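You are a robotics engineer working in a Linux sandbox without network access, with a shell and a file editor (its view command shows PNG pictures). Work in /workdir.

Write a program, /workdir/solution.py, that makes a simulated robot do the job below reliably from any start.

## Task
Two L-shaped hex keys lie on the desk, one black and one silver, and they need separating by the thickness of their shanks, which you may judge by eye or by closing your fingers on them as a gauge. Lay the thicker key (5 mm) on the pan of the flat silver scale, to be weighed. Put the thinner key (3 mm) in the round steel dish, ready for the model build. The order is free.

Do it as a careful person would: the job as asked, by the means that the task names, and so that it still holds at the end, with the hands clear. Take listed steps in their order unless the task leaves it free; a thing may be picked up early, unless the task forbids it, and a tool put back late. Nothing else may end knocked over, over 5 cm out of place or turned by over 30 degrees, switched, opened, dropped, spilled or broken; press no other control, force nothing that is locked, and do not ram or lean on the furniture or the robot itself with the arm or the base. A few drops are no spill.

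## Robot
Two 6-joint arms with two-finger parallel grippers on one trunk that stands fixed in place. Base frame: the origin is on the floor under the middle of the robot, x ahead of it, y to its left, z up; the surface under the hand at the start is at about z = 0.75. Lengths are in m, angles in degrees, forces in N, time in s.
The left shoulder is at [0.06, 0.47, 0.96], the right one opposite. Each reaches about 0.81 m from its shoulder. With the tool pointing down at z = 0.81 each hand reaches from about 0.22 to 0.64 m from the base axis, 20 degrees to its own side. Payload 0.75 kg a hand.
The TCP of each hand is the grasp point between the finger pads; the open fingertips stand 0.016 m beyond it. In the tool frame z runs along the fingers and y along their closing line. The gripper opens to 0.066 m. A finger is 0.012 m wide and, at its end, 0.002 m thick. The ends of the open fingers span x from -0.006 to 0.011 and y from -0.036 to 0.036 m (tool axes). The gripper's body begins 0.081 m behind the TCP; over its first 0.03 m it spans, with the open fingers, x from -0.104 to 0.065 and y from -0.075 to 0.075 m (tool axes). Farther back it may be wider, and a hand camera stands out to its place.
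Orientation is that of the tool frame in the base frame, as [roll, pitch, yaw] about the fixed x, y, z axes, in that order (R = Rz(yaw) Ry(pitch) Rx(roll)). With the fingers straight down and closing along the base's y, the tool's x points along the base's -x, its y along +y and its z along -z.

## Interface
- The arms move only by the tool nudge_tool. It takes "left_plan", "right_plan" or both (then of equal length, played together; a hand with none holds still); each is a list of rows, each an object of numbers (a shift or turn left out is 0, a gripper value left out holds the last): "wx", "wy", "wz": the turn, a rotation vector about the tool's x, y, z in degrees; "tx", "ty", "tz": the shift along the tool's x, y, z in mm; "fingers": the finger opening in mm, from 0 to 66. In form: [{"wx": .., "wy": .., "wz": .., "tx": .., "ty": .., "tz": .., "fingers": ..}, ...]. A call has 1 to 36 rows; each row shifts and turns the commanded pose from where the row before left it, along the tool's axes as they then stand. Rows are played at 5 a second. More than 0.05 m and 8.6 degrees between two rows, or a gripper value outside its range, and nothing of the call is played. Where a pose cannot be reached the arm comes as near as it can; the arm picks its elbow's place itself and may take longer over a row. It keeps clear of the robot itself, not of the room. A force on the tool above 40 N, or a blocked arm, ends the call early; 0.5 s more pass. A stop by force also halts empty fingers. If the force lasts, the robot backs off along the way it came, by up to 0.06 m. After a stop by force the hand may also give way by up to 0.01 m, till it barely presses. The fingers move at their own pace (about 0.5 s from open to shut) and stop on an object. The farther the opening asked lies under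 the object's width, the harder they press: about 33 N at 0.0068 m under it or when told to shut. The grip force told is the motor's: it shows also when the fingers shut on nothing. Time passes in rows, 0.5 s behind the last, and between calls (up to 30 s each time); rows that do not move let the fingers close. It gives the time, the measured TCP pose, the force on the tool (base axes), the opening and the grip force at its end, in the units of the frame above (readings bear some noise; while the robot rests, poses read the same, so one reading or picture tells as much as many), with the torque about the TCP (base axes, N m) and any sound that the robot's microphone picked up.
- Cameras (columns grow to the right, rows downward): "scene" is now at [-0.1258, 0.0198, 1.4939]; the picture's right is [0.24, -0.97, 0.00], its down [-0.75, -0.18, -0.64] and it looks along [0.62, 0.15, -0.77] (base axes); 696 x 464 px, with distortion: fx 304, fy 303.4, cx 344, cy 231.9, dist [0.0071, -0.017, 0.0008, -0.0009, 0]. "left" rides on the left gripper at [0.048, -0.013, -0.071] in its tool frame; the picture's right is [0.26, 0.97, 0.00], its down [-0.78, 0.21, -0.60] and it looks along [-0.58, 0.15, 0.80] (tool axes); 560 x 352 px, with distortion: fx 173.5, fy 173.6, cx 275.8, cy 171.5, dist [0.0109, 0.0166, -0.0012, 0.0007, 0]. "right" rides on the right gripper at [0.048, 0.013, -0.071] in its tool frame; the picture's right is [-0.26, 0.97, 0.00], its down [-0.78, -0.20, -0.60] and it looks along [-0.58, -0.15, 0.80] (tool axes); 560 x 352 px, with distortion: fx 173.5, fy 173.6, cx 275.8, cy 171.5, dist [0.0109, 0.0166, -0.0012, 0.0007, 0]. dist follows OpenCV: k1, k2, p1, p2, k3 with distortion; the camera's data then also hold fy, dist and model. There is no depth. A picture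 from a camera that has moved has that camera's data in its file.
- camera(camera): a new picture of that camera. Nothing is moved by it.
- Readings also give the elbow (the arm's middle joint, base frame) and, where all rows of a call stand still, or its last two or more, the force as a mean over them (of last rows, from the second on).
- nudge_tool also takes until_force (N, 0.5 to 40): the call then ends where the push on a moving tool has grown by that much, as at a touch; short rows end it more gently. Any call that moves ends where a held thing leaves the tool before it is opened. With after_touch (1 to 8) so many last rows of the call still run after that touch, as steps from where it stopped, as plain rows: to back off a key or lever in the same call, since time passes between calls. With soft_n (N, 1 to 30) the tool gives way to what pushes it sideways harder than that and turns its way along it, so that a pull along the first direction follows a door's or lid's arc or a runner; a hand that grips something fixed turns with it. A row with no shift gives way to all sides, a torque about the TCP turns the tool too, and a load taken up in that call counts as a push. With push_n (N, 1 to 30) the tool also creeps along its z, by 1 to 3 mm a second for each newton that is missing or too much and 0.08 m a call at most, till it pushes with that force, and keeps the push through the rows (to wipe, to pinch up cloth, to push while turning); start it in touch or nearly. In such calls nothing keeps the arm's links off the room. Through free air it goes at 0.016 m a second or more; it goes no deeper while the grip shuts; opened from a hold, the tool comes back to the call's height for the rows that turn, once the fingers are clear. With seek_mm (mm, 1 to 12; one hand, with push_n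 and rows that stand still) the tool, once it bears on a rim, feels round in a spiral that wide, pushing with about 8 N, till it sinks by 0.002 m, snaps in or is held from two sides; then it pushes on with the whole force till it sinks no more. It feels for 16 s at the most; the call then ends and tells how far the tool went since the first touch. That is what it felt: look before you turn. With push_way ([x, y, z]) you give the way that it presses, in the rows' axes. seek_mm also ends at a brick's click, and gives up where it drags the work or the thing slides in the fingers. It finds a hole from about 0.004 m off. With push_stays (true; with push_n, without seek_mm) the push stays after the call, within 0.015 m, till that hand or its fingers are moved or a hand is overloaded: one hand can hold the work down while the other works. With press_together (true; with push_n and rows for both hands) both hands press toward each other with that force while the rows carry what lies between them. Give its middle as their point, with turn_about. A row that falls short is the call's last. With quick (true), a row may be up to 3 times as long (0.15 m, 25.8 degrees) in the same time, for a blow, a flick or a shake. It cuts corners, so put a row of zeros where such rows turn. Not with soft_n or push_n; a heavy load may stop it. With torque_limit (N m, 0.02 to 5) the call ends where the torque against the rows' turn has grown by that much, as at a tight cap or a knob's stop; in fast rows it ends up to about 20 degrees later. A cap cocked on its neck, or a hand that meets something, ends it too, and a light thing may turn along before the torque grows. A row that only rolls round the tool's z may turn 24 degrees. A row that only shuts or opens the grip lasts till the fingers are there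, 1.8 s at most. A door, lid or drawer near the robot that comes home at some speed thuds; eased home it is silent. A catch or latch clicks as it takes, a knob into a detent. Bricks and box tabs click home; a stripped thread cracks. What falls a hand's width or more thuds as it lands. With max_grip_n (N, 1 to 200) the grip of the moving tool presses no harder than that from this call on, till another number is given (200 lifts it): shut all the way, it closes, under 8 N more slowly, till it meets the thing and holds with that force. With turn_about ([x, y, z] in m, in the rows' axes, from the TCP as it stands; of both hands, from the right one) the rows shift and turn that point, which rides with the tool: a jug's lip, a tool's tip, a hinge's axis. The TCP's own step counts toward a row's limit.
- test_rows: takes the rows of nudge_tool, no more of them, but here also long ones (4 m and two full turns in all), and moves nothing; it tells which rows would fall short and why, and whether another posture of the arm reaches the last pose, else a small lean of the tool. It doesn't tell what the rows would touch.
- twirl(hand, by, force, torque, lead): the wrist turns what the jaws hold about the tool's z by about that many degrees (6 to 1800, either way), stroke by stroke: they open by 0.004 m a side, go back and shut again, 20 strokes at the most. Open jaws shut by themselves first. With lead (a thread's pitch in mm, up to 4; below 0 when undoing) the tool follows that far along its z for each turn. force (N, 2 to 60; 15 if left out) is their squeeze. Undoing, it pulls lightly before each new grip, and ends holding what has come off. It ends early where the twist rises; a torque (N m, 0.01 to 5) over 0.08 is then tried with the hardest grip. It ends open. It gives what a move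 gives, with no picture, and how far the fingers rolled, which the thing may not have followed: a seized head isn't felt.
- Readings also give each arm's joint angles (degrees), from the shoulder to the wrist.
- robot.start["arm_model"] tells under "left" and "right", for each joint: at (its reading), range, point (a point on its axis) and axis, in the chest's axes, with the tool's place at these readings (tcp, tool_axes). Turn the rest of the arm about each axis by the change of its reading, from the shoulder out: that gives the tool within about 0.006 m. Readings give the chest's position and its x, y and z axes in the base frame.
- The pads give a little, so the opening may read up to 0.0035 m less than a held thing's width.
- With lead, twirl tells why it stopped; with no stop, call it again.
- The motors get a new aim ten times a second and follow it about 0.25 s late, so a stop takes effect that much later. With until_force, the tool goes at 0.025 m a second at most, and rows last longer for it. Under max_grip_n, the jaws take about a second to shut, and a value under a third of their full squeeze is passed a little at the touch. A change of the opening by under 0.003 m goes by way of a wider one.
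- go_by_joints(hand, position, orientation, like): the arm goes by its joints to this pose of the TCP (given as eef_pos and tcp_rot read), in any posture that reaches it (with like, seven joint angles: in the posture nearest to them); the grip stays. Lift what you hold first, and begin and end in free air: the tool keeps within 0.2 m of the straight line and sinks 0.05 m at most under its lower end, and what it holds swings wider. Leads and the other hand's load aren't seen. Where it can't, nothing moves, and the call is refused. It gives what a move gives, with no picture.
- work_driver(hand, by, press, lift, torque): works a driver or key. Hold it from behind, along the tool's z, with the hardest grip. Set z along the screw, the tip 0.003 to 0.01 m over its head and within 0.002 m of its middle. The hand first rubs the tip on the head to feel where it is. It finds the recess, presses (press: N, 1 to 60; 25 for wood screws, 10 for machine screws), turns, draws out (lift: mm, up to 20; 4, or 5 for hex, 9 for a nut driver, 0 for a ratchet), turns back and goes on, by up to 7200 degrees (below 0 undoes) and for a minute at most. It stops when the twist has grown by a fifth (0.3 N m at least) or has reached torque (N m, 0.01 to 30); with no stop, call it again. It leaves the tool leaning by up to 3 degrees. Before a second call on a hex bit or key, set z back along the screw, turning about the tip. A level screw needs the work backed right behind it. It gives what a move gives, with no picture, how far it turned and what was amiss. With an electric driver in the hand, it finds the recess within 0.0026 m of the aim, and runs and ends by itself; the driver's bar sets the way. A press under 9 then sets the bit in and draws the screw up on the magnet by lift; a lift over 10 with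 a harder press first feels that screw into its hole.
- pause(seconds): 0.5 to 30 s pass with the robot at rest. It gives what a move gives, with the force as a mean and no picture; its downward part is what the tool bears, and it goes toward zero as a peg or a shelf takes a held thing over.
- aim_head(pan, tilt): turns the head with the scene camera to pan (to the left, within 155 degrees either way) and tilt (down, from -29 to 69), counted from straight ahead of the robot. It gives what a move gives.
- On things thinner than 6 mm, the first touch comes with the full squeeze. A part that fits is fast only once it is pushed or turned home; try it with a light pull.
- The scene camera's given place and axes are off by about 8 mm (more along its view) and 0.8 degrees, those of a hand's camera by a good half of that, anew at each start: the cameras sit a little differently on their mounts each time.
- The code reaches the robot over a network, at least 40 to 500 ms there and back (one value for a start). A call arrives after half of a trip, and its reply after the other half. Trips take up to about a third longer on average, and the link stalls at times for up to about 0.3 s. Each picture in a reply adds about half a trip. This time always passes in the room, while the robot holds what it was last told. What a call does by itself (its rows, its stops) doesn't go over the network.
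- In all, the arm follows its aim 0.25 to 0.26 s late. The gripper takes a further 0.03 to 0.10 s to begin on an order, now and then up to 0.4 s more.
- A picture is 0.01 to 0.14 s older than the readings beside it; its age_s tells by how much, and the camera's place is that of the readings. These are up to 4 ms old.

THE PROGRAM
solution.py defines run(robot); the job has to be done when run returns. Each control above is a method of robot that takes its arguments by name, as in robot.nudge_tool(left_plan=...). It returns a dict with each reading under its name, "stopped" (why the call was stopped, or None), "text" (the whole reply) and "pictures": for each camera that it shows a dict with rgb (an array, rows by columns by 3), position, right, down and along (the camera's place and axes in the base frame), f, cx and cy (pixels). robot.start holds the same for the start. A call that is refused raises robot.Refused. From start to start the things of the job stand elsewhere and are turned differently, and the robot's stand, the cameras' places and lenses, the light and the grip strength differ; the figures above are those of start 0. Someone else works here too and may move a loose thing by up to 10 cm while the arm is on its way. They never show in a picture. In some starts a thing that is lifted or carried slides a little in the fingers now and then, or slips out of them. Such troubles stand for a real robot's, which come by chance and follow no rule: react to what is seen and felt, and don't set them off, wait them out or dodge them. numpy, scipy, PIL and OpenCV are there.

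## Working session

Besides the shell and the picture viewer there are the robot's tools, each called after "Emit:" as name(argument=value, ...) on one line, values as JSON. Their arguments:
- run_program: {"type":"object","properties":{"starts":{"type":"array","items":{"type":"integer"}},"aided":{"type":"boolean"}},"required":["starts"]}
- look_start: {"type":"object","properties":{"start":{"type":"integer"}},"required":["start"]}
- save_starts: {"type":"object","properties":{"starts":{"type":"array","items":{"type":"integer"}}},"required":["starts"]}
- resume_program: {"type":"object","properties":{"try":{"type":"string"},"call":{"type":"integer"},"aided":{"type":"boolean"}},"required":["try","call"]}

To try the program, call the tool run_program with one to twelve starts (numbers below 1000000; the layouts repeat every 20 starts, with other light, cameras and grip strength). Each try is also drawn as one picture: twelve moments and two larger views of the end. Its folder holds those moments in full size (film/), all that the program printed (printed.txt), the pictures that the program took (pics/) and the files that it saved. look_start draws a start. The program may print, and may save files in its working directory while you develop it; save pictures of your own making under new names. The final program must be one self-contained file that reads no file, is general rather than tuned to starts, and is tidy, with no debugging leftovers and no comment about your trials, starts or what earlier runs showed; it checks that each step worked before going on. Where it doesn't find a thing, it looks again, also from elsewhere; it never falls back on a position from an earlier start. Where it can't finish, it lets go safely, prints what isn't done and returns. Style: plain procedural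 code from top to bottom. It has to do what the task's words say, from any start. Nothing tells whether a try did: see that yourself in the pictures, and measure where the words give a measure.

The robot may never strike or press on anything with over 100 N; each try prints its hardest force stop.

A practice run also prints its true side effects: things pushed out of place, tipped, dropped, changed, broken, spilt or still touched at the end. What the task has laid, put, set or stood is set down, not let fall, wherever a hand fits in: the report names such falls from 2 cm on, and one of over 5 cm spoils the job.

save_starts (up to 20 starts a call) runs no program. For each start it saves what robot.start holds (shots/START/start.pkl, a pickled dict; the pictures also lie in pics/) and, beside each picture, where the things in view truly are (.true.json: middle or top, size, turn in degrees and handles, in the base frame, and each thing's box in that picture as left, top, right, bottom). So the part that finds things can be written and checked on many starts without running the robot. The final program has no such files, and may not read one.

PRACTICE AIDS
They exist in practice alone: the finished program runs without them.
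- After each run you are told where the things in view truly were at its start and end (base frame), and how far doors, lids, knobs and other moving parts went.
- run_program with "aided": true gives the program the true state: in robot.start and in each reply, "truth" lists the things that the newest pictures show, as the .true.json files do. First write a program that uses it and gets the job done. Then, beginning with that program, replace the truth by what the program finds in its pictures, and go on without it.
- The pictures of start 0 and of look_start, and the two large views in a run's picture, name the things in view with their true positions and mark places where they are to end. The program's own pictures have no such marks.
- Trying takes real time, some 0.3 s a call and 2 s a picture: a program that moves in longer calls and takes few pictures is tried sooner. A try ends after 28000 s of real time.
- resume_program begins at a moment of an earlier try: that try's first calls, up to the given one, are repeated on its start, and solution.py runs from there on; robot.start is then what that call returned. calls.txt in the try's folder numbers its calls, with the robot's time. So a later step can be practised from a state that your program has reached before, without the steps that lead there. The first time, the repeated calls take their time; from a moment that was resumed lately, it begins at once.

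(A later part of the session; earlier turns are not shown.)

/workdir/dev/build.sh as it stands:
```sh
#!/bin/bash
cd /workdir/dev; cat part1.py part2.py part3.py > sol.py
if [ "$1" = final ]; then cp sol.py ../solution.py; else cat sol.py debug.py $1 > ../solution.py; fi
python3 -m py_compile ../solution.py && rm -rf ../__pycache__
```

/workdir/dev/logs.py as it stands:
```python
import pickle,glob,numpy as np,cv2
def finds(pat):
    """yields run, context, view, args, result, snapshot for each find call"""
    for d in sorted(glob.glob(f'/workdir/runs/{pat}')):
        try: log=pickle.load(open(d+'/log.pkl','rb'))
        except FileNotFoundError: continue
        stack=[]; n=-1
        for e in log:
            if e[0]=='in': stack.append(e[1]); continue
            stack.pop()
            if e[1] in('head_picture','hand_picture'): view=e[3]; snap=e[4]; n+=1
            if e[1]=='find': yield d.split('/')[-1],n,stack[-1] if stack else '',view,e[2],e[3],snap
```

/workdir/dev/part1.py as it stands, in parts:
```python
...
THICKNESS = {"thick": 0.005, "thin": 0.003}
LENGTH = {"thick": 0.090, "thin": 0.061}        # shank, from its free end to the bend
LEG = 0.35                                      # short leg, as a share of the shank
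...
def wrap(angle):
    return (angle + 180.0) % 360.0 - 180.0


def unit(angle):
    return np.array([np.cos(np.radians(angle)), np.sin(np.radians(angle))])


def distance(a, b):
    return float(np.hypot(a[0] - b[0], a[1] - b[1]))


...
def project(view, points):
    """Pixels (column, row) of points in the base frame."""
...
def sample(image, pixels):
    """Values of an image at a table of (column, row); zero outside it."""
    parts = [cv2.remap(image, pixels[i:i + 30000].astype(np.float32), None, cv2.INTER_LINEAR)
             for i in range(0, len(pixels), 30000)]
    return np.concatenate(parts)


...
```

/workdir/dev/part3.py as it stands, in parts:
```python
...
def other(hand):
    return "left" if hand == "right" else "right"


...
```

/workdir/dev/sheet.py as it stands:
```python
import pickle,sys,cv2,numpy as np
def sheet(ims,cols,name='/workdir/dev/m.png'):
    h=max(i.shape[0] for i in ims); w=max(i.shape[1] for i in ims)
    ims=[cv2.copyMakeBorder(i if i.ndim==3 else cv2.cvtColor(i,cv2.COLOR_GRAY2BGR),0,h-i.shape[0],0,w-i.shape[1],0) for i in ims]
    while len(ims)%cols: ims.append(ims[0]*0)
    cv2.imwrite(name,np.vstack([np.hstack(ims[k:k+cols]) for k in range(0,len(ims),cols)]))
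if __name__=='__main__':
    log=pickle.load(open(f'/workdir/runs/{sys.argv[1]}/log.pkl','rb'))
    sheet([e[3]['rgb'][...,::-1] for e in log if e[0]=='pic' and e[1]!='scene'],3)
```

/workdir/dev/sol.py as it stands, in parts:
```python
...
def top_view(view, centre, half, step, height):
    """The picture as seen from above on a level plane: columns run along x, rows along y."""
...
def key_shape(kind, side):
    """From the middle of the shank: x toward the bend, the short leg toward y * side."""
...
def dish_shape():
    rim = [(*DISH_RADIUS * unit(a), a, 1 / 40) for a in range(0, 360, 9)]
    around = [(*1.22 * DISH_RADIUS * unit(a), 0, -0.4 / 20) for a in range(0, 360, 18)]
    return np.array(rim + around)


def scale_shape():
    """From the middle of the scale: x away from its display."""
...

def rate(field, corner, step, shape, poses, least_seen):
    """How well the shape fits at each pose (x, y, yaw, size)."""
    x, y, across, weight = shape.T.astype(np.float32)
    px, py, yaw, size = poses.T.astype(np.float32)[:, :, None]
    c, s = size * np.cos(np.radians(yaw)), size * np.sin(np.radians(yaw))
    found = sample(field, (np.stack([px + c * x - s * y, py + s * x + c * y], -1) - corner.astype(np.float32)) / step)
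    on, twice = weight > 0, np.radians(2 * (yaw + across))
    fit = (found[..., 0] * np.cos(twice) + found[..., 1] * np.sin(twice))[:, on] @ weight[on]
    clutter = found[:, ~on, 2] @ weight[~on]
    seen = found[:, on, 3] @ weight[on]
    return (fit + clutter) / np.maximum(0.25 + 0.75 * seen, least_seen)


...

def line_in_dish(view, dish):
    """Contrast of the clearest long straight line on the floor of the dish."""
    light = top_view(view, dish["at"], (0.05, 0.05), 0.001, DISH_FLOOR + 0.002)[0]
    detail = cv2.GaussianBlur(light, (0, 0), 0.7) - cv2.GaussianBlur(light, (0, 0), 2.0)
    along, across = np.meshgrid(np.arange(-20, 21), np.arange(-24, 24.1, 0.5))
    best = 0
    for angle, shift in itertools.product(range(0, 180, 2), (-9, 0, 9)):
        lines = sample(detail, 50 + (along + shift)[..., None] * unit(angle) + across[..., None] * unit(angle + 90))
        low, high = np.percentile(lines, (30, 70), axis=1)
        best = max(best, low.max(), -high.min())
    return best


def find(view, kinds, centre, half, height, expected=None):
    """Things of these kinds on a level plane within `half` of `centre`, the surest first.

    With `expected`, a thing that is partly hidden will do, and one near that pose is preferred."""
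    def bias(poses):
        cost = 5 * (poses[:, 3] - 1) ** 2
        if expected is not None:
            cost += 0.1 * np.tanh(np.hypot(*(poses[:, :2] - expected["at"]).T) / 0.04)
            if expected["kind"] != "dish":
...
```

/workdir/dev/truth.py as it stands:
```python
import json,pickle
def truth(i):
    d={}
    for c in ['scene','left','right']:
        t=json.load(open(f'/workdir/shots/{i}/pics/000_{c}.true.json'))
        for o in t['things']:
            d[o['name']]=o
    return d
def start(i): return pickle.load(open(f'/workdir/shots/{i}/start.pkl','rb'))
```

```bash
cd /workdir/dev; python3 show.py 010_start51 1 - 0 215 | cut -c1-210; cat ../runs/010_start51/calls.txt | head -40 | cut -c1-200
```

```text
  pic0 deliver head | scale 0.39 (533,126) 1
  pic0 deliver head | thick 0.80 (290,136) -44 ; thin 0.59 (419,-173) -40
  pic1 deliver left [280.9 147.7 872.6 -54.9] | thick 0.84 (284,142) -45 ; thick 0.35 (417,108) 90
  pic2 line_up left [289.1 133.7 804.2 -45. ] | thick 0.86 (292,142) -45 ; thick 0.39 (354,148) -126
  pic3 line_up left [295.7 136.6 769.2 -44.4] | thick 0.83 (296,142) -44 ; thin 0.39 (348,135) -125
  pic4 line_up left [301.2 137.2 765.2 -43.8] | thick 0.87 (296,142) -45 ; thin 0.43 (351,130) -144
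  touch 2.8: 755.6/6 752.9/6 752.9/9 752.8/12 F [-7.0, 9.5, 20.0] pose [301.9 137.  752.8 -43.9  -0.4   0.2]
 pick_up left True t=28.8 w=4.7
  carry z 41 36 38 False w=0.0
deliver thick False t=34.9
   park 36.0 left [419.2 132.1 789.9 -78.7   3.3   0.9] miss [ 10.8  -8.1 -90.1] w 0.0 F2 lags [ 1.4 -0.6] stopped in row 2 (left hand): the held thing left the tool; the comman
  pic5 deliver head | dish 0.29 (513,-172) 138
  pic6 deliver right [ 499.6 -181.1  887.1   32.9] | dish 0.41 (540,-182) -146
  pic6 deliver right [ 499.6 -181.1  887.1   32.9] | thick 0.76 (406,138) -77 ; thin 0.59 (419,-173) -39
  pic6 deliver right [ 499.6 -181.1  887.1   32.9] | thin 0.44 (430,96) -177
  pic7 deliver right [ 410.2 -182.2  869.4   39.4] | thin 0.61 (419,-178) -42
  pic8 line_up right [ 422.  -180.2  800.   -42.2] | thin 0.71 (421,-178) -42
  pic9 line_up right [ 424.1 -179.9  768.4  -41.8] | thin 0.74 (421,-178) -41
  touch 0.5: 753.1/3 750.7/4 750.6/7 750.5/10 F [-2.6, -1.8, 15.5] pose [ 424.9 -180.   750.5  -41.7    0.2    0.1]
 pick_up right True t=67.1 w=2.0
  carry z 36 35 38 True w=2.0
  pic10 lay right [ 538.3 -169.9  787.8   20.7] | dish 0.42 (546,-181) 180
  touch 0.8: 756.5/1 755.5/3 754.9/5 754.8/8 F [-9.6, -5.0, 10.0] pose [ 549.3 -171.8  754.8   21.2    0.4    0.3]
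deliver thin False t=88.2
  pic11 deliver head | scale 0.37 (533,125) 1
  pic11 lies_on head | 
  pic11 deliver head | thick 0.75 (406,137) -76 ; thin 0.43 (443,99) -177
  pic12 deliver left [396.4 147.6 871.  -43.4] | thick 0.54 (403,134) -81
  pic13 deliver left [389.8 154.  967.7 -43.7] | thick 0.53 (392,132) -83
  pic14 deliver head | thick 0.77 (406,136) -77 ; thick 0.42 (596,508) -176
  pic15 deliver head | thick 0.75 (408,138) -76 ; thick 0.51 (686,-456) -179
  pic16 deliver right [ 644.6 -453.7  863.8    1.1] | thin 0.56 (823,-376) -166 ; thick 0.52 (684,-461) 179
  pic17 deliver right [ 614.8 -456.6  960.1    1.1] | thick 0.51 (679,-455) 179 ; thin 0.32 (635,-328) 84
  pic18 deliver left [580.9 502.9 863.5   4.1] | thin 0.43 (592,499) -178 ; thick 0.35 (614,465) -4
  pic19 deliver left [564.4 505.6 960.8   4.2] | thin 0.39 (589,489) -180 ; thin 0.33 (605,457) -177
  pic20 deliver left [316.8 120.7 985.6 -53.7] | thick 0.62 (389,137) -82 ; thin 0.49 (235,99) -93
  pic21 deliver left [310.5 326.3 966.8 -28.8] | thin 0.39 (228,220) -86 ; thick 0.30 (457,195) -177
  pic22 deliver left [458.  140.7 968.  -39.1] | thin 0.50 (393,131) 98
  pic23 deliver left [480.5 325.6 959.2 -18.6] | thick 0.57 (585,483) -5
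  pic24 deliver right [ 315.6 -120.4  968.4   53.4] | 
  pic25 deliver right [ 309.9 -328.4  973.6   29.1] | thin 0.36 (253,-226) -86 ; thin 0.26 (215,-239) -114
  pic26 deliver right [ 457.6 -140.3  968.9   39.3] | thick 0.43 (604,39) 179
  pic27 deliver left [561.   74.7 859.7 -37.7] | thick 0.23 (557,37) 174 ; thin 0.22 (597,37) 173
  pic28 deliver left [530.7  99.6 957.2 -37.9] | thick 0.20 (536,39) 180 ; thick 0.16 (574,35) 174
  pic29 deliver right [ 477.  -329.5  968.5   18.5] | thin 0.48 (644,-338) 91 ; thin 0.36 (615,-504) -91
deliver thick False t=160.3
  pic30 deliver head | dish 0.30 (542,-173) -93
  pic31 deliver right [ 528.4 -182.   888.3   31. ] | dish 0.50 (543,-177) 74
  line 0.0392
deliver thin True t=167.6
  pic32 deliver head | scale 0.39 (532,126) 1
  pic32 lies_on head | 
  pic32 deliver head | thick 0.75 (407,138) -76 ; thick 0.51 (681,-454) 179
  pic33 deliver left [397.5 149.3 870.3 -43.1] | thick 0.55 (403,136) -81
  pic34 deliver left [390.3 153.5 967.5 -43.4] | thick 0.52 (392,132) -82
  pic35 deliver head | thick 0.76 (406,137) -77 ; thick 0.42 (646,479) 179
  pic36 deliver head | thick 0.76 (407,138) -75 ; thick 0.51 (687,-456) 179
  pic37 deliver right [ 645.2 -451.7  864.8    1.2] | thick 0.56 (675,-459) 177 ; thin 0.47 (636,-330) 84
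free spot [336.   8.]
  pic38 line_up right [ 663.7 -454.6  795.1   -2.9] | thick 0.64 (680,-465) 175 ; thin 0.55 (665,-545) 176
  pic39 line_up right [ 677.4 -460.6  776.    -4.1] | thick 0.55 (698,-470) 175 ; thin 0.48 (676,-552) 175
  pic40 line_up right [ 692.8 -467.2  776.6   -4.6] | thick 0.46 (716,-477) 175 ; thick 0.40 (706,-561) 178
deliver thick False t=204.9
  pic41 deliver head | dish 0.30 (541,-173) -115
1 2.8 s nudge_tool
2 5.0 s nudge_tool
3 6.2 s aim_head
4 6.4 s camera
5 10.3 s nudge_tool
6 10.5 s camera
7 12.6 s nudge_tool
8 12.8 s camera
9 15.1 s nudge_tool
10 15.2 s camera
11 16.8 s nudge_tool
12 18.1 s nudge_tool
13 18.2 s camera
14 19.4 s nudge_tool
15 20.2 s nudge_tool
16 21.1 s nudge_tool
17 21.9 s nudge_tool
18 22.8 s nudge_tool
19 23.7 s nudge_tool
20 24.5 s nudge_tool
21 25.8 s nudge_tool
22 26.8 s nudge_tool
23 28.8 s nudge_tool
24 30.6 s nudge_tool
25 32.8 s nudge_tool
26 34.9 s nudge_tool
27 36.0 s nudge_tool
28 37.8 s nudge_tool
29 41.5 s nudge_tool
30 42.7 s aim_head
31 42.8 s camera
32 45.9 s nudge_tool
33 46.0 s camera
34 48.4 s nudge_tool
35 48.6 s camera
36 52.2 s nudge_tool
37 52.3 s camera
38 54.4 s nudge_tool
39 54.6 s camera
40 55.8 s nudge_tool
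```

View /workdir/runs/010_start51/film.png

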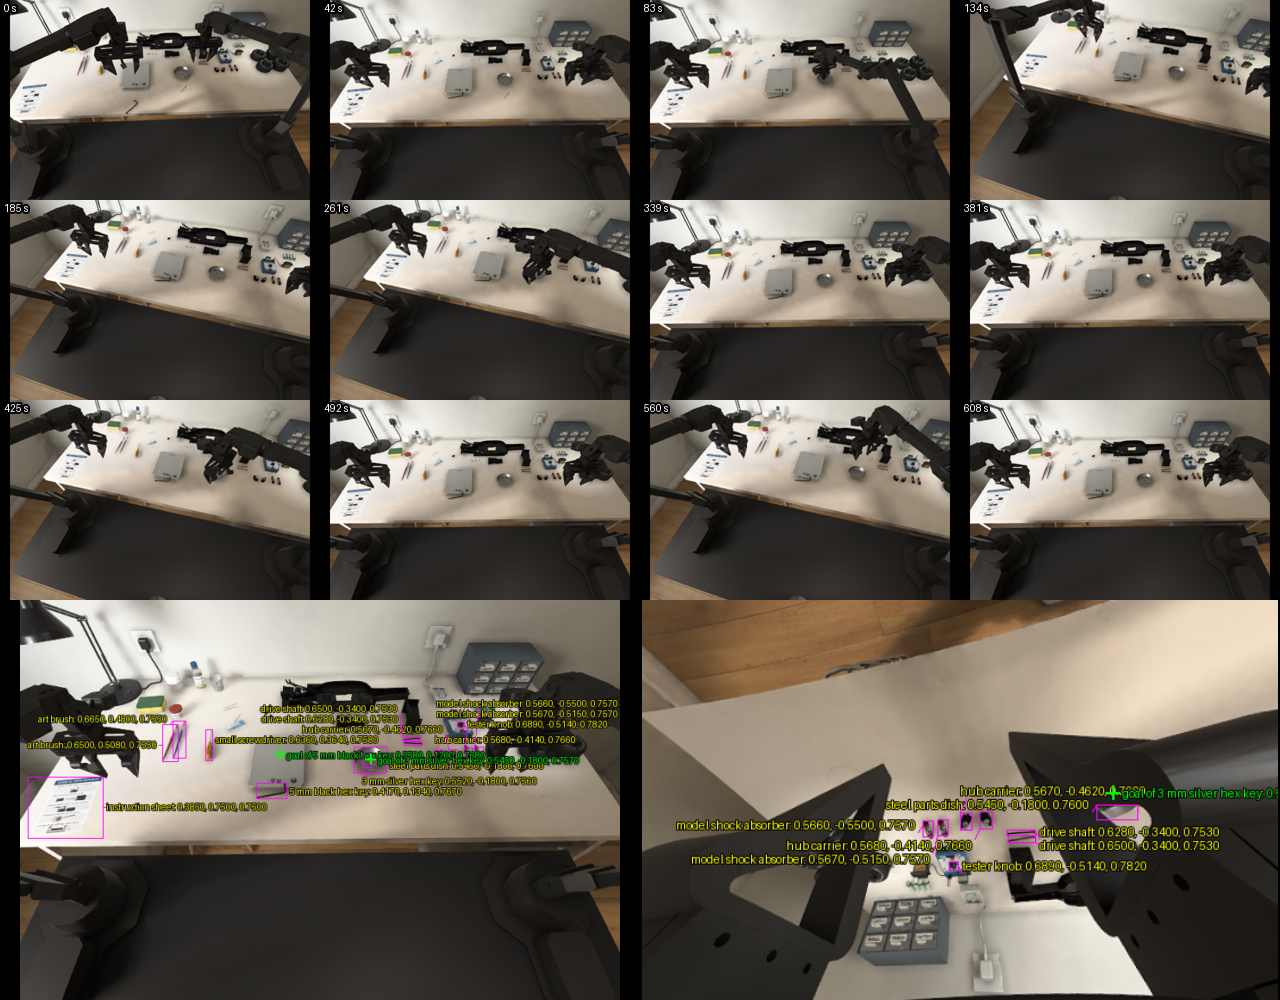

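```bash
cd /workdir/dev; python3 show.py 010_start51 0 11,12,13,20,22,37,38,39,23 >/dev/null
```

```text
(no output)
```

View /workdir/dev/m.png

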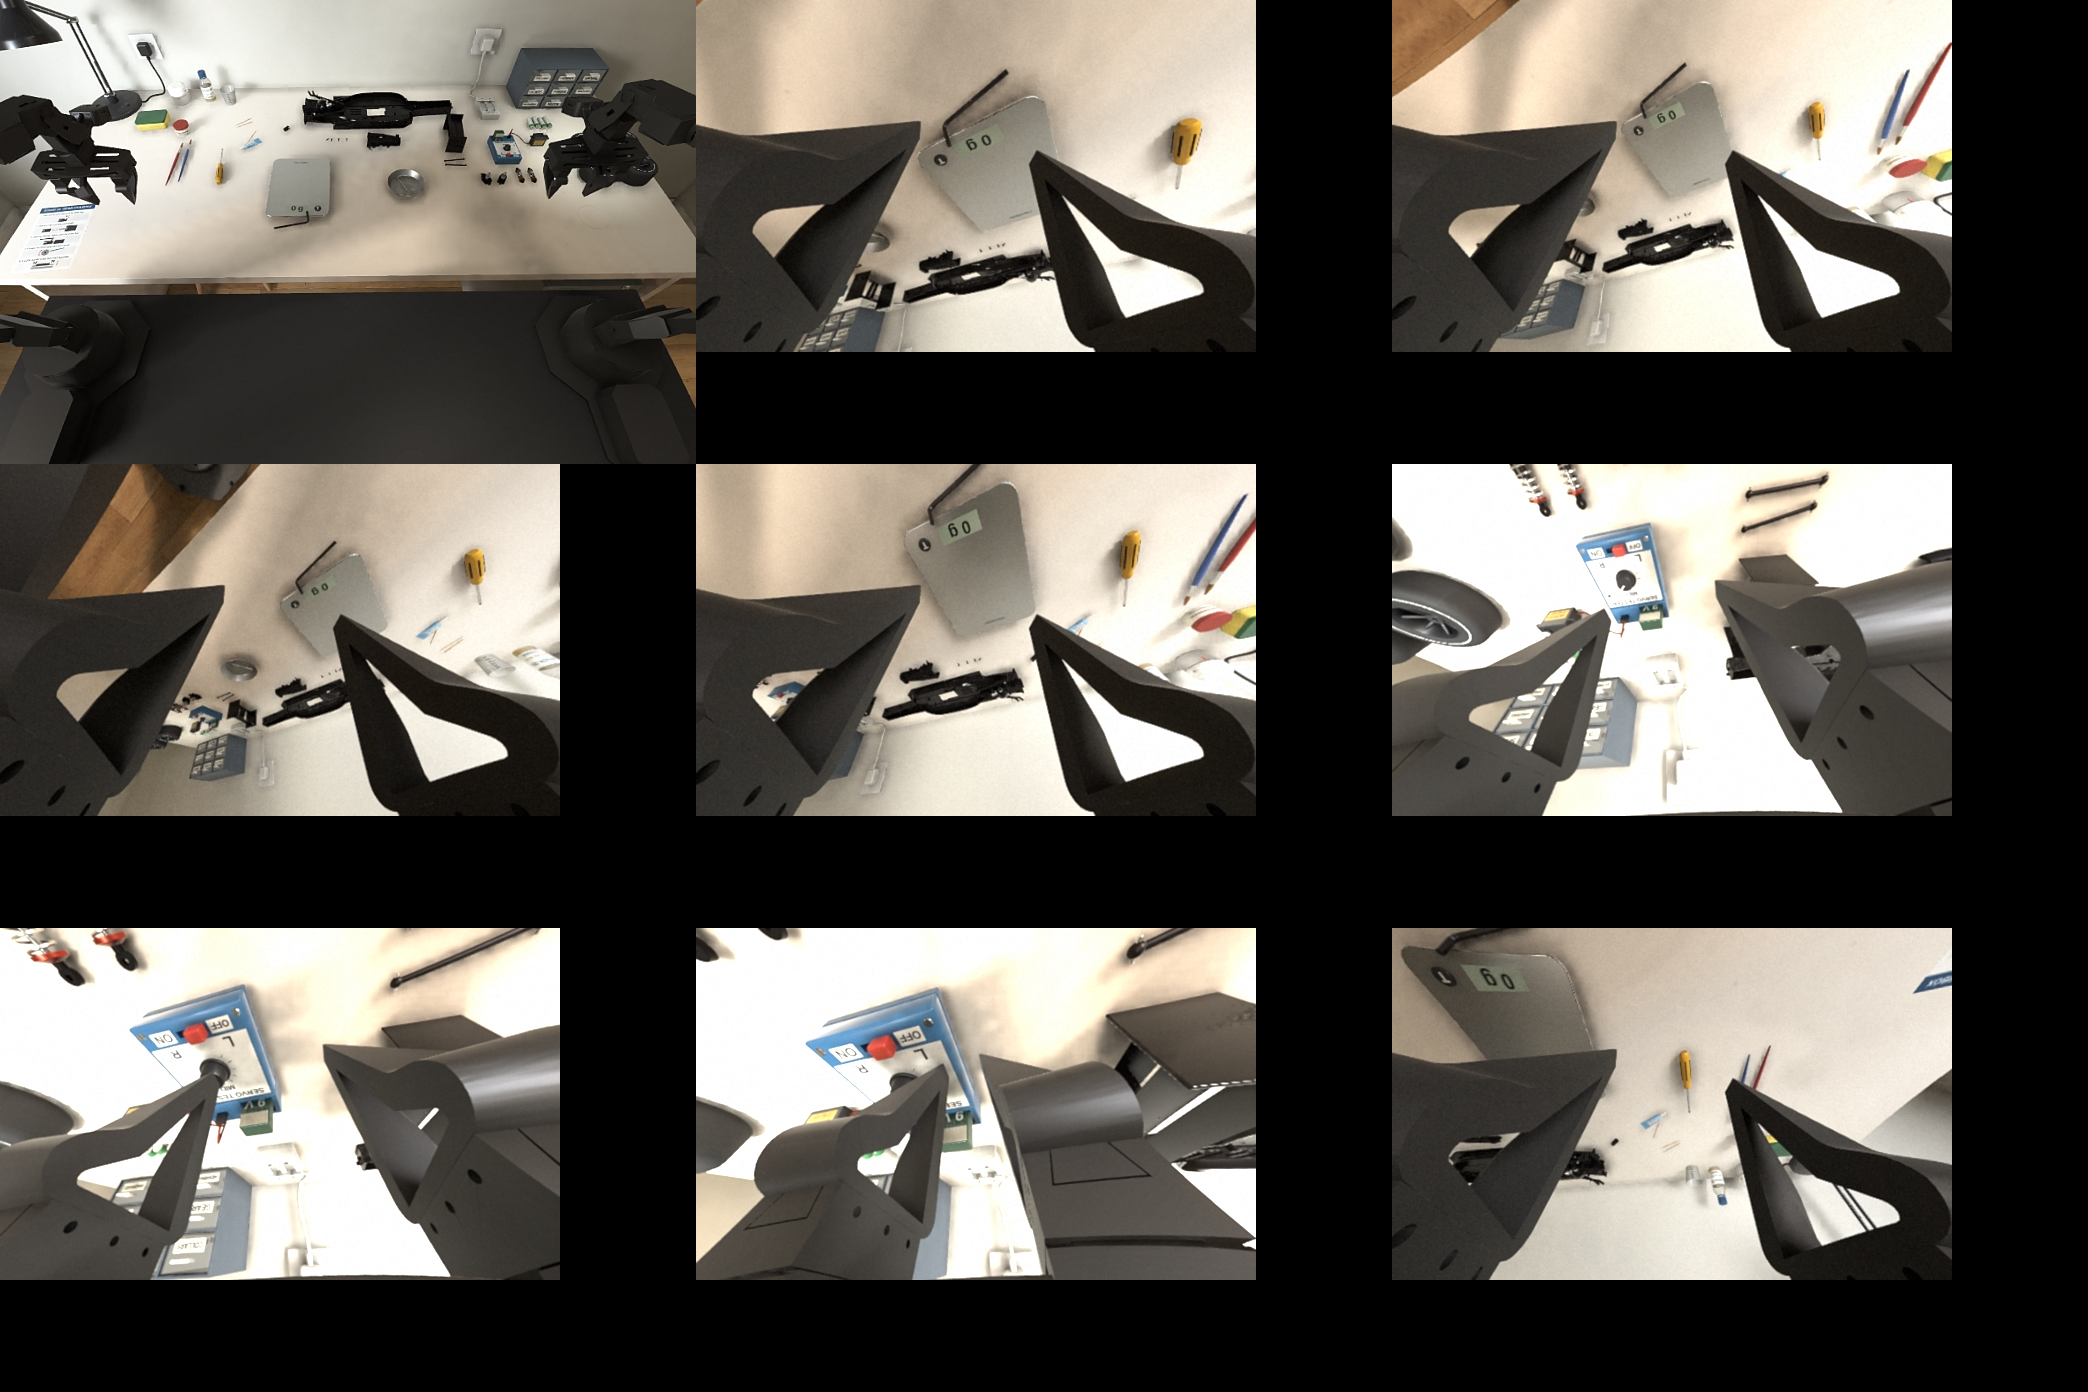

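```bash
cd /workdir/dev; cp part2.py part2_v3.py; cp part1.py part1_v3.py; cp part3.py part3_v3.py; python3 - <<'EOF'
s=open('part2.py').read()
old=s[s.index("def rate("):s.index("def line_in_dish")]
new='''def placed(points, poses):
    """Where a shape's points lie at each pose: x, y, yaw, size, and the shear and stretch of a thing seen aslant."""
    px, py, yaw, size, shear, stretch = poses.T.astype(np.float32)[:, :, None]
    x, y = points.T.astype(np.float32)
    x, y = x + shear * y, stretch * y
    c, s = size * np.cos(np.radians(yaw)), size * np.sin(np.radians(yaw))
    return np.stack([px + c * x - s * y, py + s * x + c * y], -1)


def rate(field, corner, step, shape, poses, least_seen):
    """How well the shape fits at each pose."""
    across, weight = np.radians(shape[:, 2]), shape[:, 3]
    found = sample(field, (placed(shape[:, :2], poses) - corner.astype(np.float32)) / step)
    skew = np.outer(np.arctan2(poses[:, 4], poses[:, 5]), np.cos(across) ** 2)
    on, twice = weight > 0, (2 * (np.radians(poses[:, 2:3]) + across - skew)).astype(np.float32)
    fit = (found[..., 0] * np.cos(twice) + found[..., 1] * np.sin(twice))[:, on] @ weight[on]
    clutter = found[:, ~on, 2] @ weight[~on]
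    seen = found[:, on, 3] @ weight[on]
    return (fit + clutter) / np.maximum(0.25 + 0.75 * seen, least_seen)


def match(field, corner, step, shape, anchors, score, aslant):
    """Best fits of a shape, as (score, pose): tried with an anchor point on each marked pixel, then refined."""
    marked = np.hypot(field[..., 0], field[..., 1])
    rows, columns = np.nonzero((marked > 0.2) & (marked > 0.85 * cv2.dilate(marked, np.ones((3, 3), np.uint8))))
    if len(rows) == 0:
        return []
    stride = 1 + len(rows) // 6000
    rows, columns = rows[::stride], columns[::stride]
    smooth = cv2.GaussianBlur(field, (0, 0), 0.004 / step)[rows, columns]
    across = np.degrees(np.arctan2(smooth[:, 1], smooth[:, 0])) / 2
    poses = []
    for (x, y, direction, _), turn in itertools.product(shape[anchors], (-3, 0, 3, 177, 180, 183)):
        yaw = across - direction + turn
        place = corner + step * np.c_[columns, rows] - x * unit(yaw).T - y * unit(yaw + 90).T
        poses.append(np.c_[place, yaw, np.tile([1, 0, 1], (len(yaw), 1))])
    poses = np.vstack(poses)
    scores = score(shape, poses)
    ways = [(0, -1, 1)] * 4 + [(0, -1, 1) if aslant else (0,)] * 2
    moves = np.array(list(itertools.product(*ways))) * [step, step, 1.5, 0.025, 0.12, 0.1]
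    play = np.array([0.22 if aslant else 0.12, 0.7, 0.45])
    fits = []
    for _ in range(8):
        pose = poses[np.argmax(scores)]
        scores[(np.hypot(*(poses[:, :2] - pose[:2]).T) < 0.008) & (abs(wrap(poses[:, 2] - pose[2])) < 20)] = -9
        for reach in (2, 1, 1, 1, 0.5, 0.5, 0.25, 0.25):
            tries = pose + reach * moves
            tries[:, 3:] = np.clip(tries[:, 3:], [1, 0, 1] - play, [1, 0, 1] + play)
            pose = tries[np.argmax(score(shape, tries))]
        fits.append((float(score(shape, pose[None])[0]), pose))
    return fits


def coloured(view, start, end, height):
    """Whether the line between two points has a colour, which steel has not."""
    pixels = project(view, np.c_[np.linspace(start, end, 15), np.full(15, height)])
    colours = np.log(sample(view["rgb"].astype(np.float32), pixels[None])[0] + 25)
    return np.median(np.ptp(colours, axis=1)) > 0.4


'''
s=s.replace(old,new)
old=s[s.index("def find("):]
new='''def find(view, kinds, centre, half, height, expected=None, aslant=False):
    """Things of these kinds on a level plane within `half` of `centre`, the surest first.

    With `expected`, a thing that is partly hidden will do, and one near that pose is preferred.
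    With `aslant`, a key need not lie flat."""
    def score(shape, poses):
        cost = (poses[:, 3:] - [1, 0, 1]) ** 2 @ [2 if aslant else 5, 0.2, 0.3]
        if expected is not None:
            cost += 0.1 * np.tanh(np.hypot(*(poses[:, :2] - expected["at"]).T) / 0.04) - 0.05
            if expected["kind"] != "dish":
                cost += 0.1 * np.tanh(abs(wrap(poses[:, 2] - expected["yaw"])) / 40)
        return rate(field, corner, step, shape, poses, 0.85 if expected is None else 0.6) - cost

    keys = kinds[0] in THICKNESS
    step = (0.001 if keys else 0.0015) * (1.5 if view["far"] else 1)
    margin = 0.12 if kinds[0] == "scale" else 0.06
    light, seen, corner = top_view(view, centre, np.add(half, margin) * np.ones(2), step, height)
    if seen.sum() < 500:
        return []
    field = (line_field if keys else edge_field)(light, seen, step)
    things = []
    for kind, side in itertools.product(kinds, (1, -1) if keys else (1,)):
        if keys:
            shape, anchors = key_shape(kind, side), [3, 10]
        else:
            shape, anchors = (dish_shape(), [0]) if kind == "dish" else (scale_shape(), [4, 13, 22, 26, 33, 37])
        for fit, pose in match(field, corner, step, shape, anchors, score, aslant):
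            thing = {"kind": kind, "score": fit, "at": pose[:2], "yaw": wrap(pose[2]), "height": height,
                     "far": view["far"], "aslant": aslant}
            if keys:        # its free end, its bend and the end of its short leg
                thing["points"] = placed(LENGTH[kind] * np.array([[-0.5, 0], [0.5, 0], [0.5, LEG * side]]), pose[None])[0]
            if np.all(abs(pose[:2] - centre) < half) and not (keys and coloured(view, *thing["points"][:2], height)):
                things.append(thing)
    apart = []
    for thing in sorted(things, key=lambda t: -t["score"]):
        if all(distance(thing["at"], other["at"]) > 0.035 for other in apart):
            apart.append(thing)
    return apart


'''
s=s.replace(old,new)
open('part2.py','w').write(s)
EOF
./build.sh
cat > t_loose.py <<'EOF'
import sys,time
from sol import *
from logs import finds
def th(t): return f"{t['kind']} {t['score']:.2f} ({t['at'][0]*1000:.0f},{t['at'][1]*1000:.0f}) {t['yaw']:.0f}"
want=set(map(int,sys.argv[2].split(',')))
for run,n,ctx,view,args,out,snap in finds(sys.argv[1]):
    if n in want and args[0][0] in THICKNESS and ctx!='lies_on':
        want.discard(n)
        a=list(args[:5])+[None]*(5-len(args[:5]))
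        r=[]
        for asl,h in ((False,a[3]),(True,a[3]),(True,0.761)):
            t=time.time(); o=find(view,a[0],a[1],a[2],h,a[4],asl); r.append(' ; '.join(th(x) for x in o[:2]))
        print(n,f'{time.time()-t:.1f}s',' | '.join(r))
EOF
python3 t_loose.py 010_start51 0,1,2,3,7,9,11,12,13,15,16,17,20,22,23,29,37,38,39
```

```text
0 1.0s thick 0.80 (290,136) -44 ; thin 0.59 (419,-173) -40 | thick 0.80 (289,136) -44 ; thin 0.60 (420,-174) -40 | thick 0.81 (284,134) -44 ; thin 0.60 (413,-172) -40
1 0.5s thick 0.84 (284,142) -45 ; thick 0.35 (417,108) 90 | thick 0.85 (284,142) -44 ; thin 0.38 (336,133) -132 | thick 0.83 (282,144) -45 ; thin 0.38 (410,102) 89
2 0.5s thick 0.86 (292,142) -45 ; thick 0.39 (354,148) -126 | thick 0.87 (292,142) -44 ; thick 0.43 (353,141) -134 | thick 0.86 (289,143) -44 ; thick 0.42 (347,146) -130
3 0.4s thick 0.83 (296,142) -44 ; thin 0.39 (348,135) -125 | thick 0.83 (296,142) -44 ; thin 0.44 (351,134) -133 | thick 0.80 (293,143) -44 ; thin 0.43 (346,137) -137
7 0.3s thin 0.61 (419,-178) -42 | thin 0.63 (418,-178) -42 | thin 0.61 (416,-178) -42
9 0.3s thin 0.74 (421,-178) -41 | thin 0.74 (422,-179) -42 | thin 0.71 (420,-175) -42
11 1.0s thick 0.75 (406,137) -76 ; thin 0.43 (443,99) -177 | thick 0.80 (407,137) -78 ; thin 0.47 (637,-491) 90 | thick 0.79 (400,135) -77 ; thin 0.46 (628,-483) 88
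12 0.4s thick 0.54 (403,134) -81 | thick 0.78 (402,138) -79 | thick 0.75 (399,139) -79
13 0.4s thick 0.53 (392,132) -83 | thick 0.74 (391,135) -81 | thick 0.72 (389,137) -82
15 0.7s thick 0.75 (408,138) -76 ; thick 0.51 (686,-456) -179 | thick 0.79 (407,138) -77 ; thick 0.57 (684,-456) -179 | thick 0.79 (400,136) -76 ; thick 0.57 (674,-450) -179
16 0.4s thin 0.56 (823,-376) -166 ; thick 0.52 (684,-461) 179 | thin 0.56 (823,-376) -165 ; thick 0.55 (679,-461) 178 | thin 0.59 (818,-377) -166 ; thin 0.52 (634,-337) 83
17 0.8s thick 0.51 (679,-455) 179 ; thin 0.32 (635,-328) 84 | thick 0.57 (676,-455) 178 ; thin 0.34 (635,-328) 83 | thick 0.55 (677,-454) 179 ; thin 0.33 (728,-320) 171
20 0.6s thick 0.62 (389,137) -82 ; thin 0.36 (425,94) 176 | thick 0.77 (389,139) -81 ; thin 0.40 (422,92) 169 | thick 0.76 (385,140) -81 ; thin 0.40 (418,94) 170
22 0.5s thin 0.50 (393,131) 98 | thick 0.64 (394,134) -84 | thin 0.52 (394,135) 97
23 0.5s thin 0.48 (585,455) -2 | thin 0.49 (582,455) -3 | thin 0.47 (580,451) -3
29 0.4s thin 0.48 (644,-338) 91 ; thin 0.36 (615,-504) -91 | thin 0.49 (644,-338) 92 ; thin 0.39 (615,-501) -90 | thin 0.48 (638,-338) 92 ; thin 0.40 (610,-497) -90
37 0.5s thick 0.56 (675,-459) 177 ; thin 0.47 (636,-330) 84 | thick 0.60 (677,-459) 178 ; thin 0.49 (636,-330) 85 | thick 0.60 (673,-458) 177 ; thin 0.48 (634,-334) 84
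38 0.5s thin 0.55 (665,-545) 176 ; thick 0.54 (680,-457) 179 | thick 0.59 (678,-456) 178 ; thin 0.55 (665,-545) 176 | thick 0.56 (676,-455) 178 ; thin 0.54 (662,-537) 176
39 0.4s thick 0.50 (695,-468) 175 ; thin 0.48 (676,-552) 175 | thin 0.49 (676,-552) 175 ; thick 0.45 (694,-462) 175 | thin 0.48 (675,-542) 175 ; thin 0.47 (698,-468) 174
```

```bash
cd /workdir/dev; cat > t_col.py <<'EOF'
import sys,time
from sol import *
from logs import finds
def chroma(view,t):
    out=[]
    for off in (-0.004,0,0.004):
        c=t['at']+off*unit(t['yaw']+90); d=0.45*LENGTH[t['kind']]*unit(t['yaw'])
        px=project(view,np.c_[np.linspace(c-d,c+d,15),np.full(15,t['height'])])
        col=np.log(sample(view['rgb'].astype(np.float32),px[None])[0]+25)
        out.append(np.median(np.ptp(col,axis=1)))
    return np.array(out)
T=[];J=[]
for run,n,ctx,view,args,out,snap in finds('0[01][679 0]_*'):
    if args[0][0] in THICKNESS and snap['truth']:
        keys=[o['centre'] for o in snap['truth'] if 'hex key' in o['name']]
        for t in out[:3]:
            if t['score']<0.45: continue
            true=any(distance(k,t['at'])<0.05 for k in keys)
            (T if true else J).append((run,n,view['far'],t['kind'],round(t['score'],2),(t['at']*1000).round(),chroma(view,t).round(2)))
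print(len(T),'true: max chroma',np.percentile([x[-1].max() for x in T],[50,90,99,100]))
seen=set()
for x in sorted(J,key=lambda x:-x[4]):
    k=(x[0],x[2],x[3],tuple((x[5]/40).round()))
    if k not in seen: seen.add(k); print(x)
EOF
python3 t_col.py | head -50
```

```text
442 true: max chroma [0.185      0.27000001 0.34       0.47      ]
('010_start40', 6, False, 'thick', 0.78, array([671., 156.]), array([0.18, 0.17, 0.18], dtype=float32))
('010_start51', 38, False, 'thick', 0.64, array([ 680., -465.]), array([0.11, 0.45, 0.09], dtype=float32))
('010_start51', 97, False, 'thick', 0.6, array([588., 483.]), array([0.17, 0.59, 0.27], dtype=float32))
('010_start51', 16, False, 'thin', 0.56, array([ 823., -376.]), array([0.14, 0.2 , 0.06], dtype=float32))
('010_start51', 37, False, 'thick', 0.56, array([ 675., -459.]), array([0.03, 0.34, 0.09], dtype=float32))
('010_start51', 38, False, 'thin', 0.55, array([ 665., -545.]), array([0.  , 0.09, 0.  ], dtype=float32))
('009_start24', 10, True, 'thick', 0.54, array([377., 179.]), array([0.13, 0.14, 0.11], dtype=float32))
('010_start52', 6, False, 'thin', 0.53, array([ 644., -479.]), array([0., 0., 0.], dtype=float32))
('007_start38', 3, False, 'thick', 0.52, array([440., 107.]), array([0.17, 0.17, 0.16], dtype=float32))
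('010_start46', 0, True, 'thick', 0.52, array([ 620., -516.]), array([0.09, 0.35, 0.43], dtype=float32))
('010_start48', 2, False, 'thick', 0.51, array([440.,  17.]), array([0.13, 0.11, 0.11], dtype=float32))
('010_start49', 0, True, 'thin', 0.51, array([367., 255.]), array([0.07, 0.07, 0.07], dtype=float32))
('010_start49', 3, False, 'thick', 0.51, array([395., 204.]), array([0.08, 0.09, 0.09], dtype=float32))
('010_start51', 15, True, 'thick', 0.51, array([ 686., -456.]), array([0.04, 0.18, 0.22], dtype=float32))
('010_start51', 16, False, 'thin', 0.51, array([ 636., -333.]), array([0.21, 0.17, 0.18], dtype=float32))
('010_start51', 114, True, 'thin', 0.51, array([ 655., -505.]), array([0.34, 0.24, 0.02], dtype=float32))
('006_start5', 1, False, 'thin', 0.5, array([ 679., -543.]), array([0.04, 0.03, 0.03], dtype=float32))
('010_start52', 0, True, 'thin', 0.5, array([ 644., -478.]), array([0.32, 0.21, 0.03], dtype=float32))
('007_start36', 4, False, 'thick', 0.49, array([357., 120.]), array([0.14, 0.15, 0.13], dtype=float32))
('010_start51', 20, False, 'thin', 0.49, array([235.,  99.]), array([0.17, 0.52, 0.22], dtype=float32))
('010_start51', 38, False, 'thin', 0.49, array([ 661., -336.]), array([0.21, 0.18, 0.21], dtype=float32))
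('007_start21', 1, False, 'thick', 0.48, array([ 611., -401.]), array([0.09, 0.09, 0.08], dtype=float32))
('007_start24', 10, False, 'thin', 0.48, array([ 570., -279.]), array([0.04, 0.04, 0.04], dtype=float32))
('009_start21', 0, True, 'thick', 0.48, array([ 611., -401.]), array([0.01, 0.27, 0.39], dtype=float32))
('010_start40', 7, True, 'thick', 0.48, array([700., 509.]), array([0.04, 0.17, 0.06], dtype=float32))
('010_start46', 6, False, 'thick', 0.48, array([ 620., -516.]), array([0., 0., 0.], dtype=float32))
('007_start33', 10, True, 'thin', 0.47, array([ 226., -534.]), array([0.16, 0.16, 0.15], dtype=float32))
('007_start38', 8, False, 'thick', 0.47, array([ 680., -523.]), array([0.39, 0.4 , 0.44], dtype=float32))
('009_start21', 4, False, 'thick', 0.47, array([ 611., -402.]), array([0.11, 0.11, 0.11], dtype=float32))
('009_start24', 10, True, 'thin', 0.47, array([ 570., -278.]), array([0.12, 0.18, 0.12], dtype=float32))
('009_start25', 4, False, 'thin', 0.47, array([ 687., -380.]), array([0.12, 0.12, 0.11], dtype=float32))
('009_start25', 9, True, 'thin', 0.47, array([ 687., -380.]), array([0.12, 0.15, 0.12], dtype=float32))
('010_start40', 0, True, 'thin', 0.47, array([426.,  23.]), array([0.18, 0.2 , 0.18], dtype=float32))
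('010_start43', 6, False, 'thick', 0.47, array([ 695., -460.]), array([0., 0., 0.], dtype=float32))
('010_start49', 6, False, 'thin', 0.47, array([586., 152.]), array([0.11, 0.11, 0.1 ], dtype=float32))
('010_start49', 6, False, 'thin', 0.47, array([569., 148.]), array([0.12, 0.11, 0.12], dtype=float32))
('010_start51', 91, True, 'thin', 0.47, array([ 224., -484.]), array([0.19, 0.19, 0.17], dtype=float32))
('010_start51', 94, False, 'thin', 0.47, array([235., 104.]), array([0.23, 0.49, 0.17], dtype=float32))
('006_start2', 11, False, 'thin', 0.46, array([379., 305.]), array([0., 0., 0.], dtype=float32))
('007_start21', 24, False, 'thin', 0.46, array([265., 112.]), array([0., 0., 0.], dtype=float32))
('007_start30', 20, False, 'thin', 0.46, array([ 470., -269.]), array([0.15, 0.15, 0.15], dtype=float32))
('007_start30', 36, False, 'thin', 0.46, array([ 366., -276.]), array([0.21, 0.21, 0.24], dtype=float32))
('007_start36', 1, False, 'thin', 0.46, array([ 665., -336.]), array([0.12, 0.12, 0.12], dtype=float32))
('009_start30', 12, False, 'thick', 0.46, array([ 392., -158.]), array([0.15, 0.05, 0.15], dtype=float32))
('010_start43', 0, True, 'thick', 0.46, array([ 693., -460.]), array([0.05, 0.17, 0.26], dtype=float32))
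('010_start49', 7, False, 'thick', 0.46, array([483.,  86.]), array([0.13, 0.14, 0.13], dtype=float32))
('010_start51', 40, False, 'thick', 0.46, array([ 716., -477.]), array([0.08, 0.41, 0.05], dtype=float32))
('010_start51', 129, False, 'thick', 0.46, array([474.,  30.]), array([0.18, 0.2 , 0.2 ], dtype=float32))
('006_start2', 11, False, 'thin', 0.45, array([ 642., -336.]), array([0.03, 0.03, 0.02], dtype=float32))
```

```bash
cd /workdir/dev; ls ../shots | tr '\n' ' '; cat t_find.py; cat > t_true.py <<'EOF'
import sys,time,collections
from sol import *
from logs import finds
R=collections.defaultdict(lambda:collections.defaultdict(list))
for run,n,ctx,view,args,out,snap in finds(sys.argv[1]):
    if args[0][0] in THICKNESS and snap['truth'] and ctx!='lies_on':
        for kind,nm in (('thick','5 mm'),('thin','3 mm')):
            k=[o['centre'] for o in snap['truth'] if o['name'].startswith(nm) and o['centre'][2]<0.7535]
            if not k or (not view['far'] and (len(args)<5 or args[4] is None or args[4]['kind']!=kind)): continue
            if view['far'] and len(args)>4 and args[4] is not None: continue
            s=[t['score'] for t in out if t['kind']==kind and distance(k[0],t['at'])<0.045]
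            if s: R[run][kind+('H' if view['far'] else 'L' if ctx!='line_up' else 'U')].append(s[0])
for run,r in R.items(): print(run,' '.join(f"{k} {min(r[k]) if r[k] else 0:.2f}" for k in('thickH','thickL','thickU','thinH','thinL','thinU')))
EOF
python3 t_true.py '0[01][679 0]_*'
```

```text
0 1 10 11 12 13 14 15 16 17 18 19 2 3 4 5 6 7 8 9 import sys,time
exec(open('part1.py').read()+open('part2.py').read())
from data import pics,sheet,pickle
from truth import *
def true_thing(T,kind):
    if kind in THICKNESS:
        k=T['5 mm black hex key' if kind=='thick' else '3 mm silver hex key']; yaw=k['yaw']+(0 if kind=='thick' else 180); side=1 if kind=='thick' else -1
        return dict(kind=kind,at=np.array(k['centre'][:2])-unit(yaw+90)*side*(0.0155 if kind=='thick' else .01),yaw=wrap(yaw),side=side)
    if kind=='dish': return dict(kind=kind,at=np.array(T['steel parts dish']['centre'][:2]),yaw=0)
    k=T['parts scale']; return dict(kind=kind,at=np.array(k['centre'][:2]),yaw=k['yaw']+90)
def views(pat='00[34]_*'):
    M={}
    for s,c,tag,p,T,l in pics(pat):
        p=dict(p,far=c=='scene')
        if c=='scene': p['free']=np.ones(p['rgb'].shape[:2],np.uint8)
        else:
            t,R=tool_pose(l,c); w=l[c+'_gripper_width']
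            if (s,c) not in M: M[s,c]=mount_error(p,t,R,w)[0]
            p['position']=p['position']+R@M[s,c]; p['free']=past_fingers(p,t,R,w)
        yield s,c,tag,p,T,l
H=dict(thick=.7525,thin=.7515,dish=DISH_RIM,scale=SCALE_TOP)
def report(F,T,kind):
    t=true_thing(T,kind); ok=[f for f in F if distance(f['at'],t['at'])<0.035 and f['kind']==kind]
    others=[true_thing(T,k)['at'] for k in (THICKNESS if kind in THICKNESS else [kind])]
    bad=[f['score'] for f in F if f['kind']==kind and all(distance(f['at'],o)>0.035 for o in others)]
    if not ok: return f'{kind} MISS /{max(bad+[0]):.2f}'
    f=ok[0]; e=(f['at']-t['at'])*1000
    return f"{kind} {f['score']:.2f}/{max(bad+[0]):.2f} ({e[0]:.0f},{e[1]:.0f},{0 if kind=='dish' else wrap(f['yaw']-t['yaw']):.0f},{f['size']:.2f})"
if __name__=='__main__':
    if sys.argv[1]=='scene':
        for s,c,tag,p,T,l in views():
            if c!='scene': continue
            t0=time.time(); C,Hf=np.array([.44,0]),np.array([.26,.55])
            F=find(p,('thick','thin'),C,Hf,.752); t1=time.time()
            out=[report(F,T,k) for k in THICKNESS]+[report(find(p,(k,),C,Hf,H[k]),T,k) for k in ('dish','scale')]
            print(s,' | '.join(out),f'{t1-t0:.1f} {time.time()-t1:.1f}')
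    else:
        last=None
        for s,c,tag,p,T,l in views():
            if c=='scene': continue
            kind={'5':'thick','3':'thin','p':'scale','s':'dish'}[tag[0]]
            if (kind in THICKNESS)!=(sys.argv[1]=='keys'): continue
            t=true_thing(T,kind); ex=dict(t,at=t['at']+[.012,-.01],yaw=t['yaw']+3)
            F=find(p,('thick','thin') if kind in THICKNESS else (kind,),ex['at'],0.13,H[kind],ex)
            if last!=(s,kind): print('\n',s,kind,end=': '); last=s,kind
            print(report(F,T,kind).split(' ',1)[1],end=' | ')
006_start2 thickH 0.00 thickL 0.93 thickU 0.85 thinH 0.00 thinL 0.79 thinU 0.69
006_start5 thickH 0.00 thickL 0.84 thickU 0.78 thinH 0.00 thinL 0.83 thinU 0.75
006_start7 thickH 0.00 thickL 0.88 thickU 0.88 thinH 0.00 thinL 0.76 thinU 0.72
007_start21 thickH 0.00 thickL 0.76 thickU 0.70 thinH 0.00 thinL 0.79 thinU 0.78
007_start24 thickH 0.00 thickL 0.86 thickU 0.75 thinH 0.00 thinL 0.71 thinU 0.75
007_start30 thickH 0.00 thickL 0.81 thickU 0.82 thinH 0.00 thinL 0.73 thinU 0.67
007_start33 thickH 0.00 thickL 0.88 thickU 0.85 thinH 0.54 thinL 0.75 thinU 0.68
007_start36 thickH 0.00 thickL 0.86 thickU 0.76 thinH 0.00 thinL 0.75 thinU 0.67
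007_start38 thickH 0.00 thickL 0.91 thickU 0.89 thinH 0.00 thinL 0.77 thinU 0.64
009_start21 thickH 0.76 thickL 0.76 thickU 0.78 thinH 0.72 thinL 0.78 thinU 0.80
009_start24 thickH 0.88 thickL 0.89 thickU 0.91 thinH 0.71 thinL 0.75 thinU 0.60
009_start25 thickH 0.84 thickL 0.86 thickU 0.87 thinH 0.59 thinL 0.77 thinU 0.62
009_start30 thickH 0.81 thickL 0.82 thickU 0.88 thinH 0.70 thinL 0.75 thinU 0.72
010_start40 thickH 0.83 thickL 0.83 thickU 0.88 thinH 0.54 thinL 0.72 thinU 0.62
010_start43 thickH 0.87 thickL 0.91 thickU 0.92 thinH 0.72 thinL 0.75 thinU 0.63
010_start46 thickH 0.75 thickL 0.90 thickU 0.86 thinH 0.65 thinL 0.80 thinU 0.77
010_start47 thickH 0.83 thickL 0.90 thickU 0.89 thinH 0.68 thinL 0.73 thinU 0.73
010_start48 thickH 0.82 thickL 0.90 thickU 0.79 thinH 0.58 thinL 0.74 thinU 0.71
010_start49 thickH 0.89 thickL 0.91 thickU 0.89 thinH 0.69 thinL 0.80 thinU 0.64
010_start51 thickH 0.80 thickL 0.84 thickU 0.83 thinH 0.59 thinL 0.61 thinU 0.71
010_start52 thickH 0.86 thickL 0.91 thickU 0.87 thinH 0.62 thinL 0.77 thinU 0.64
```

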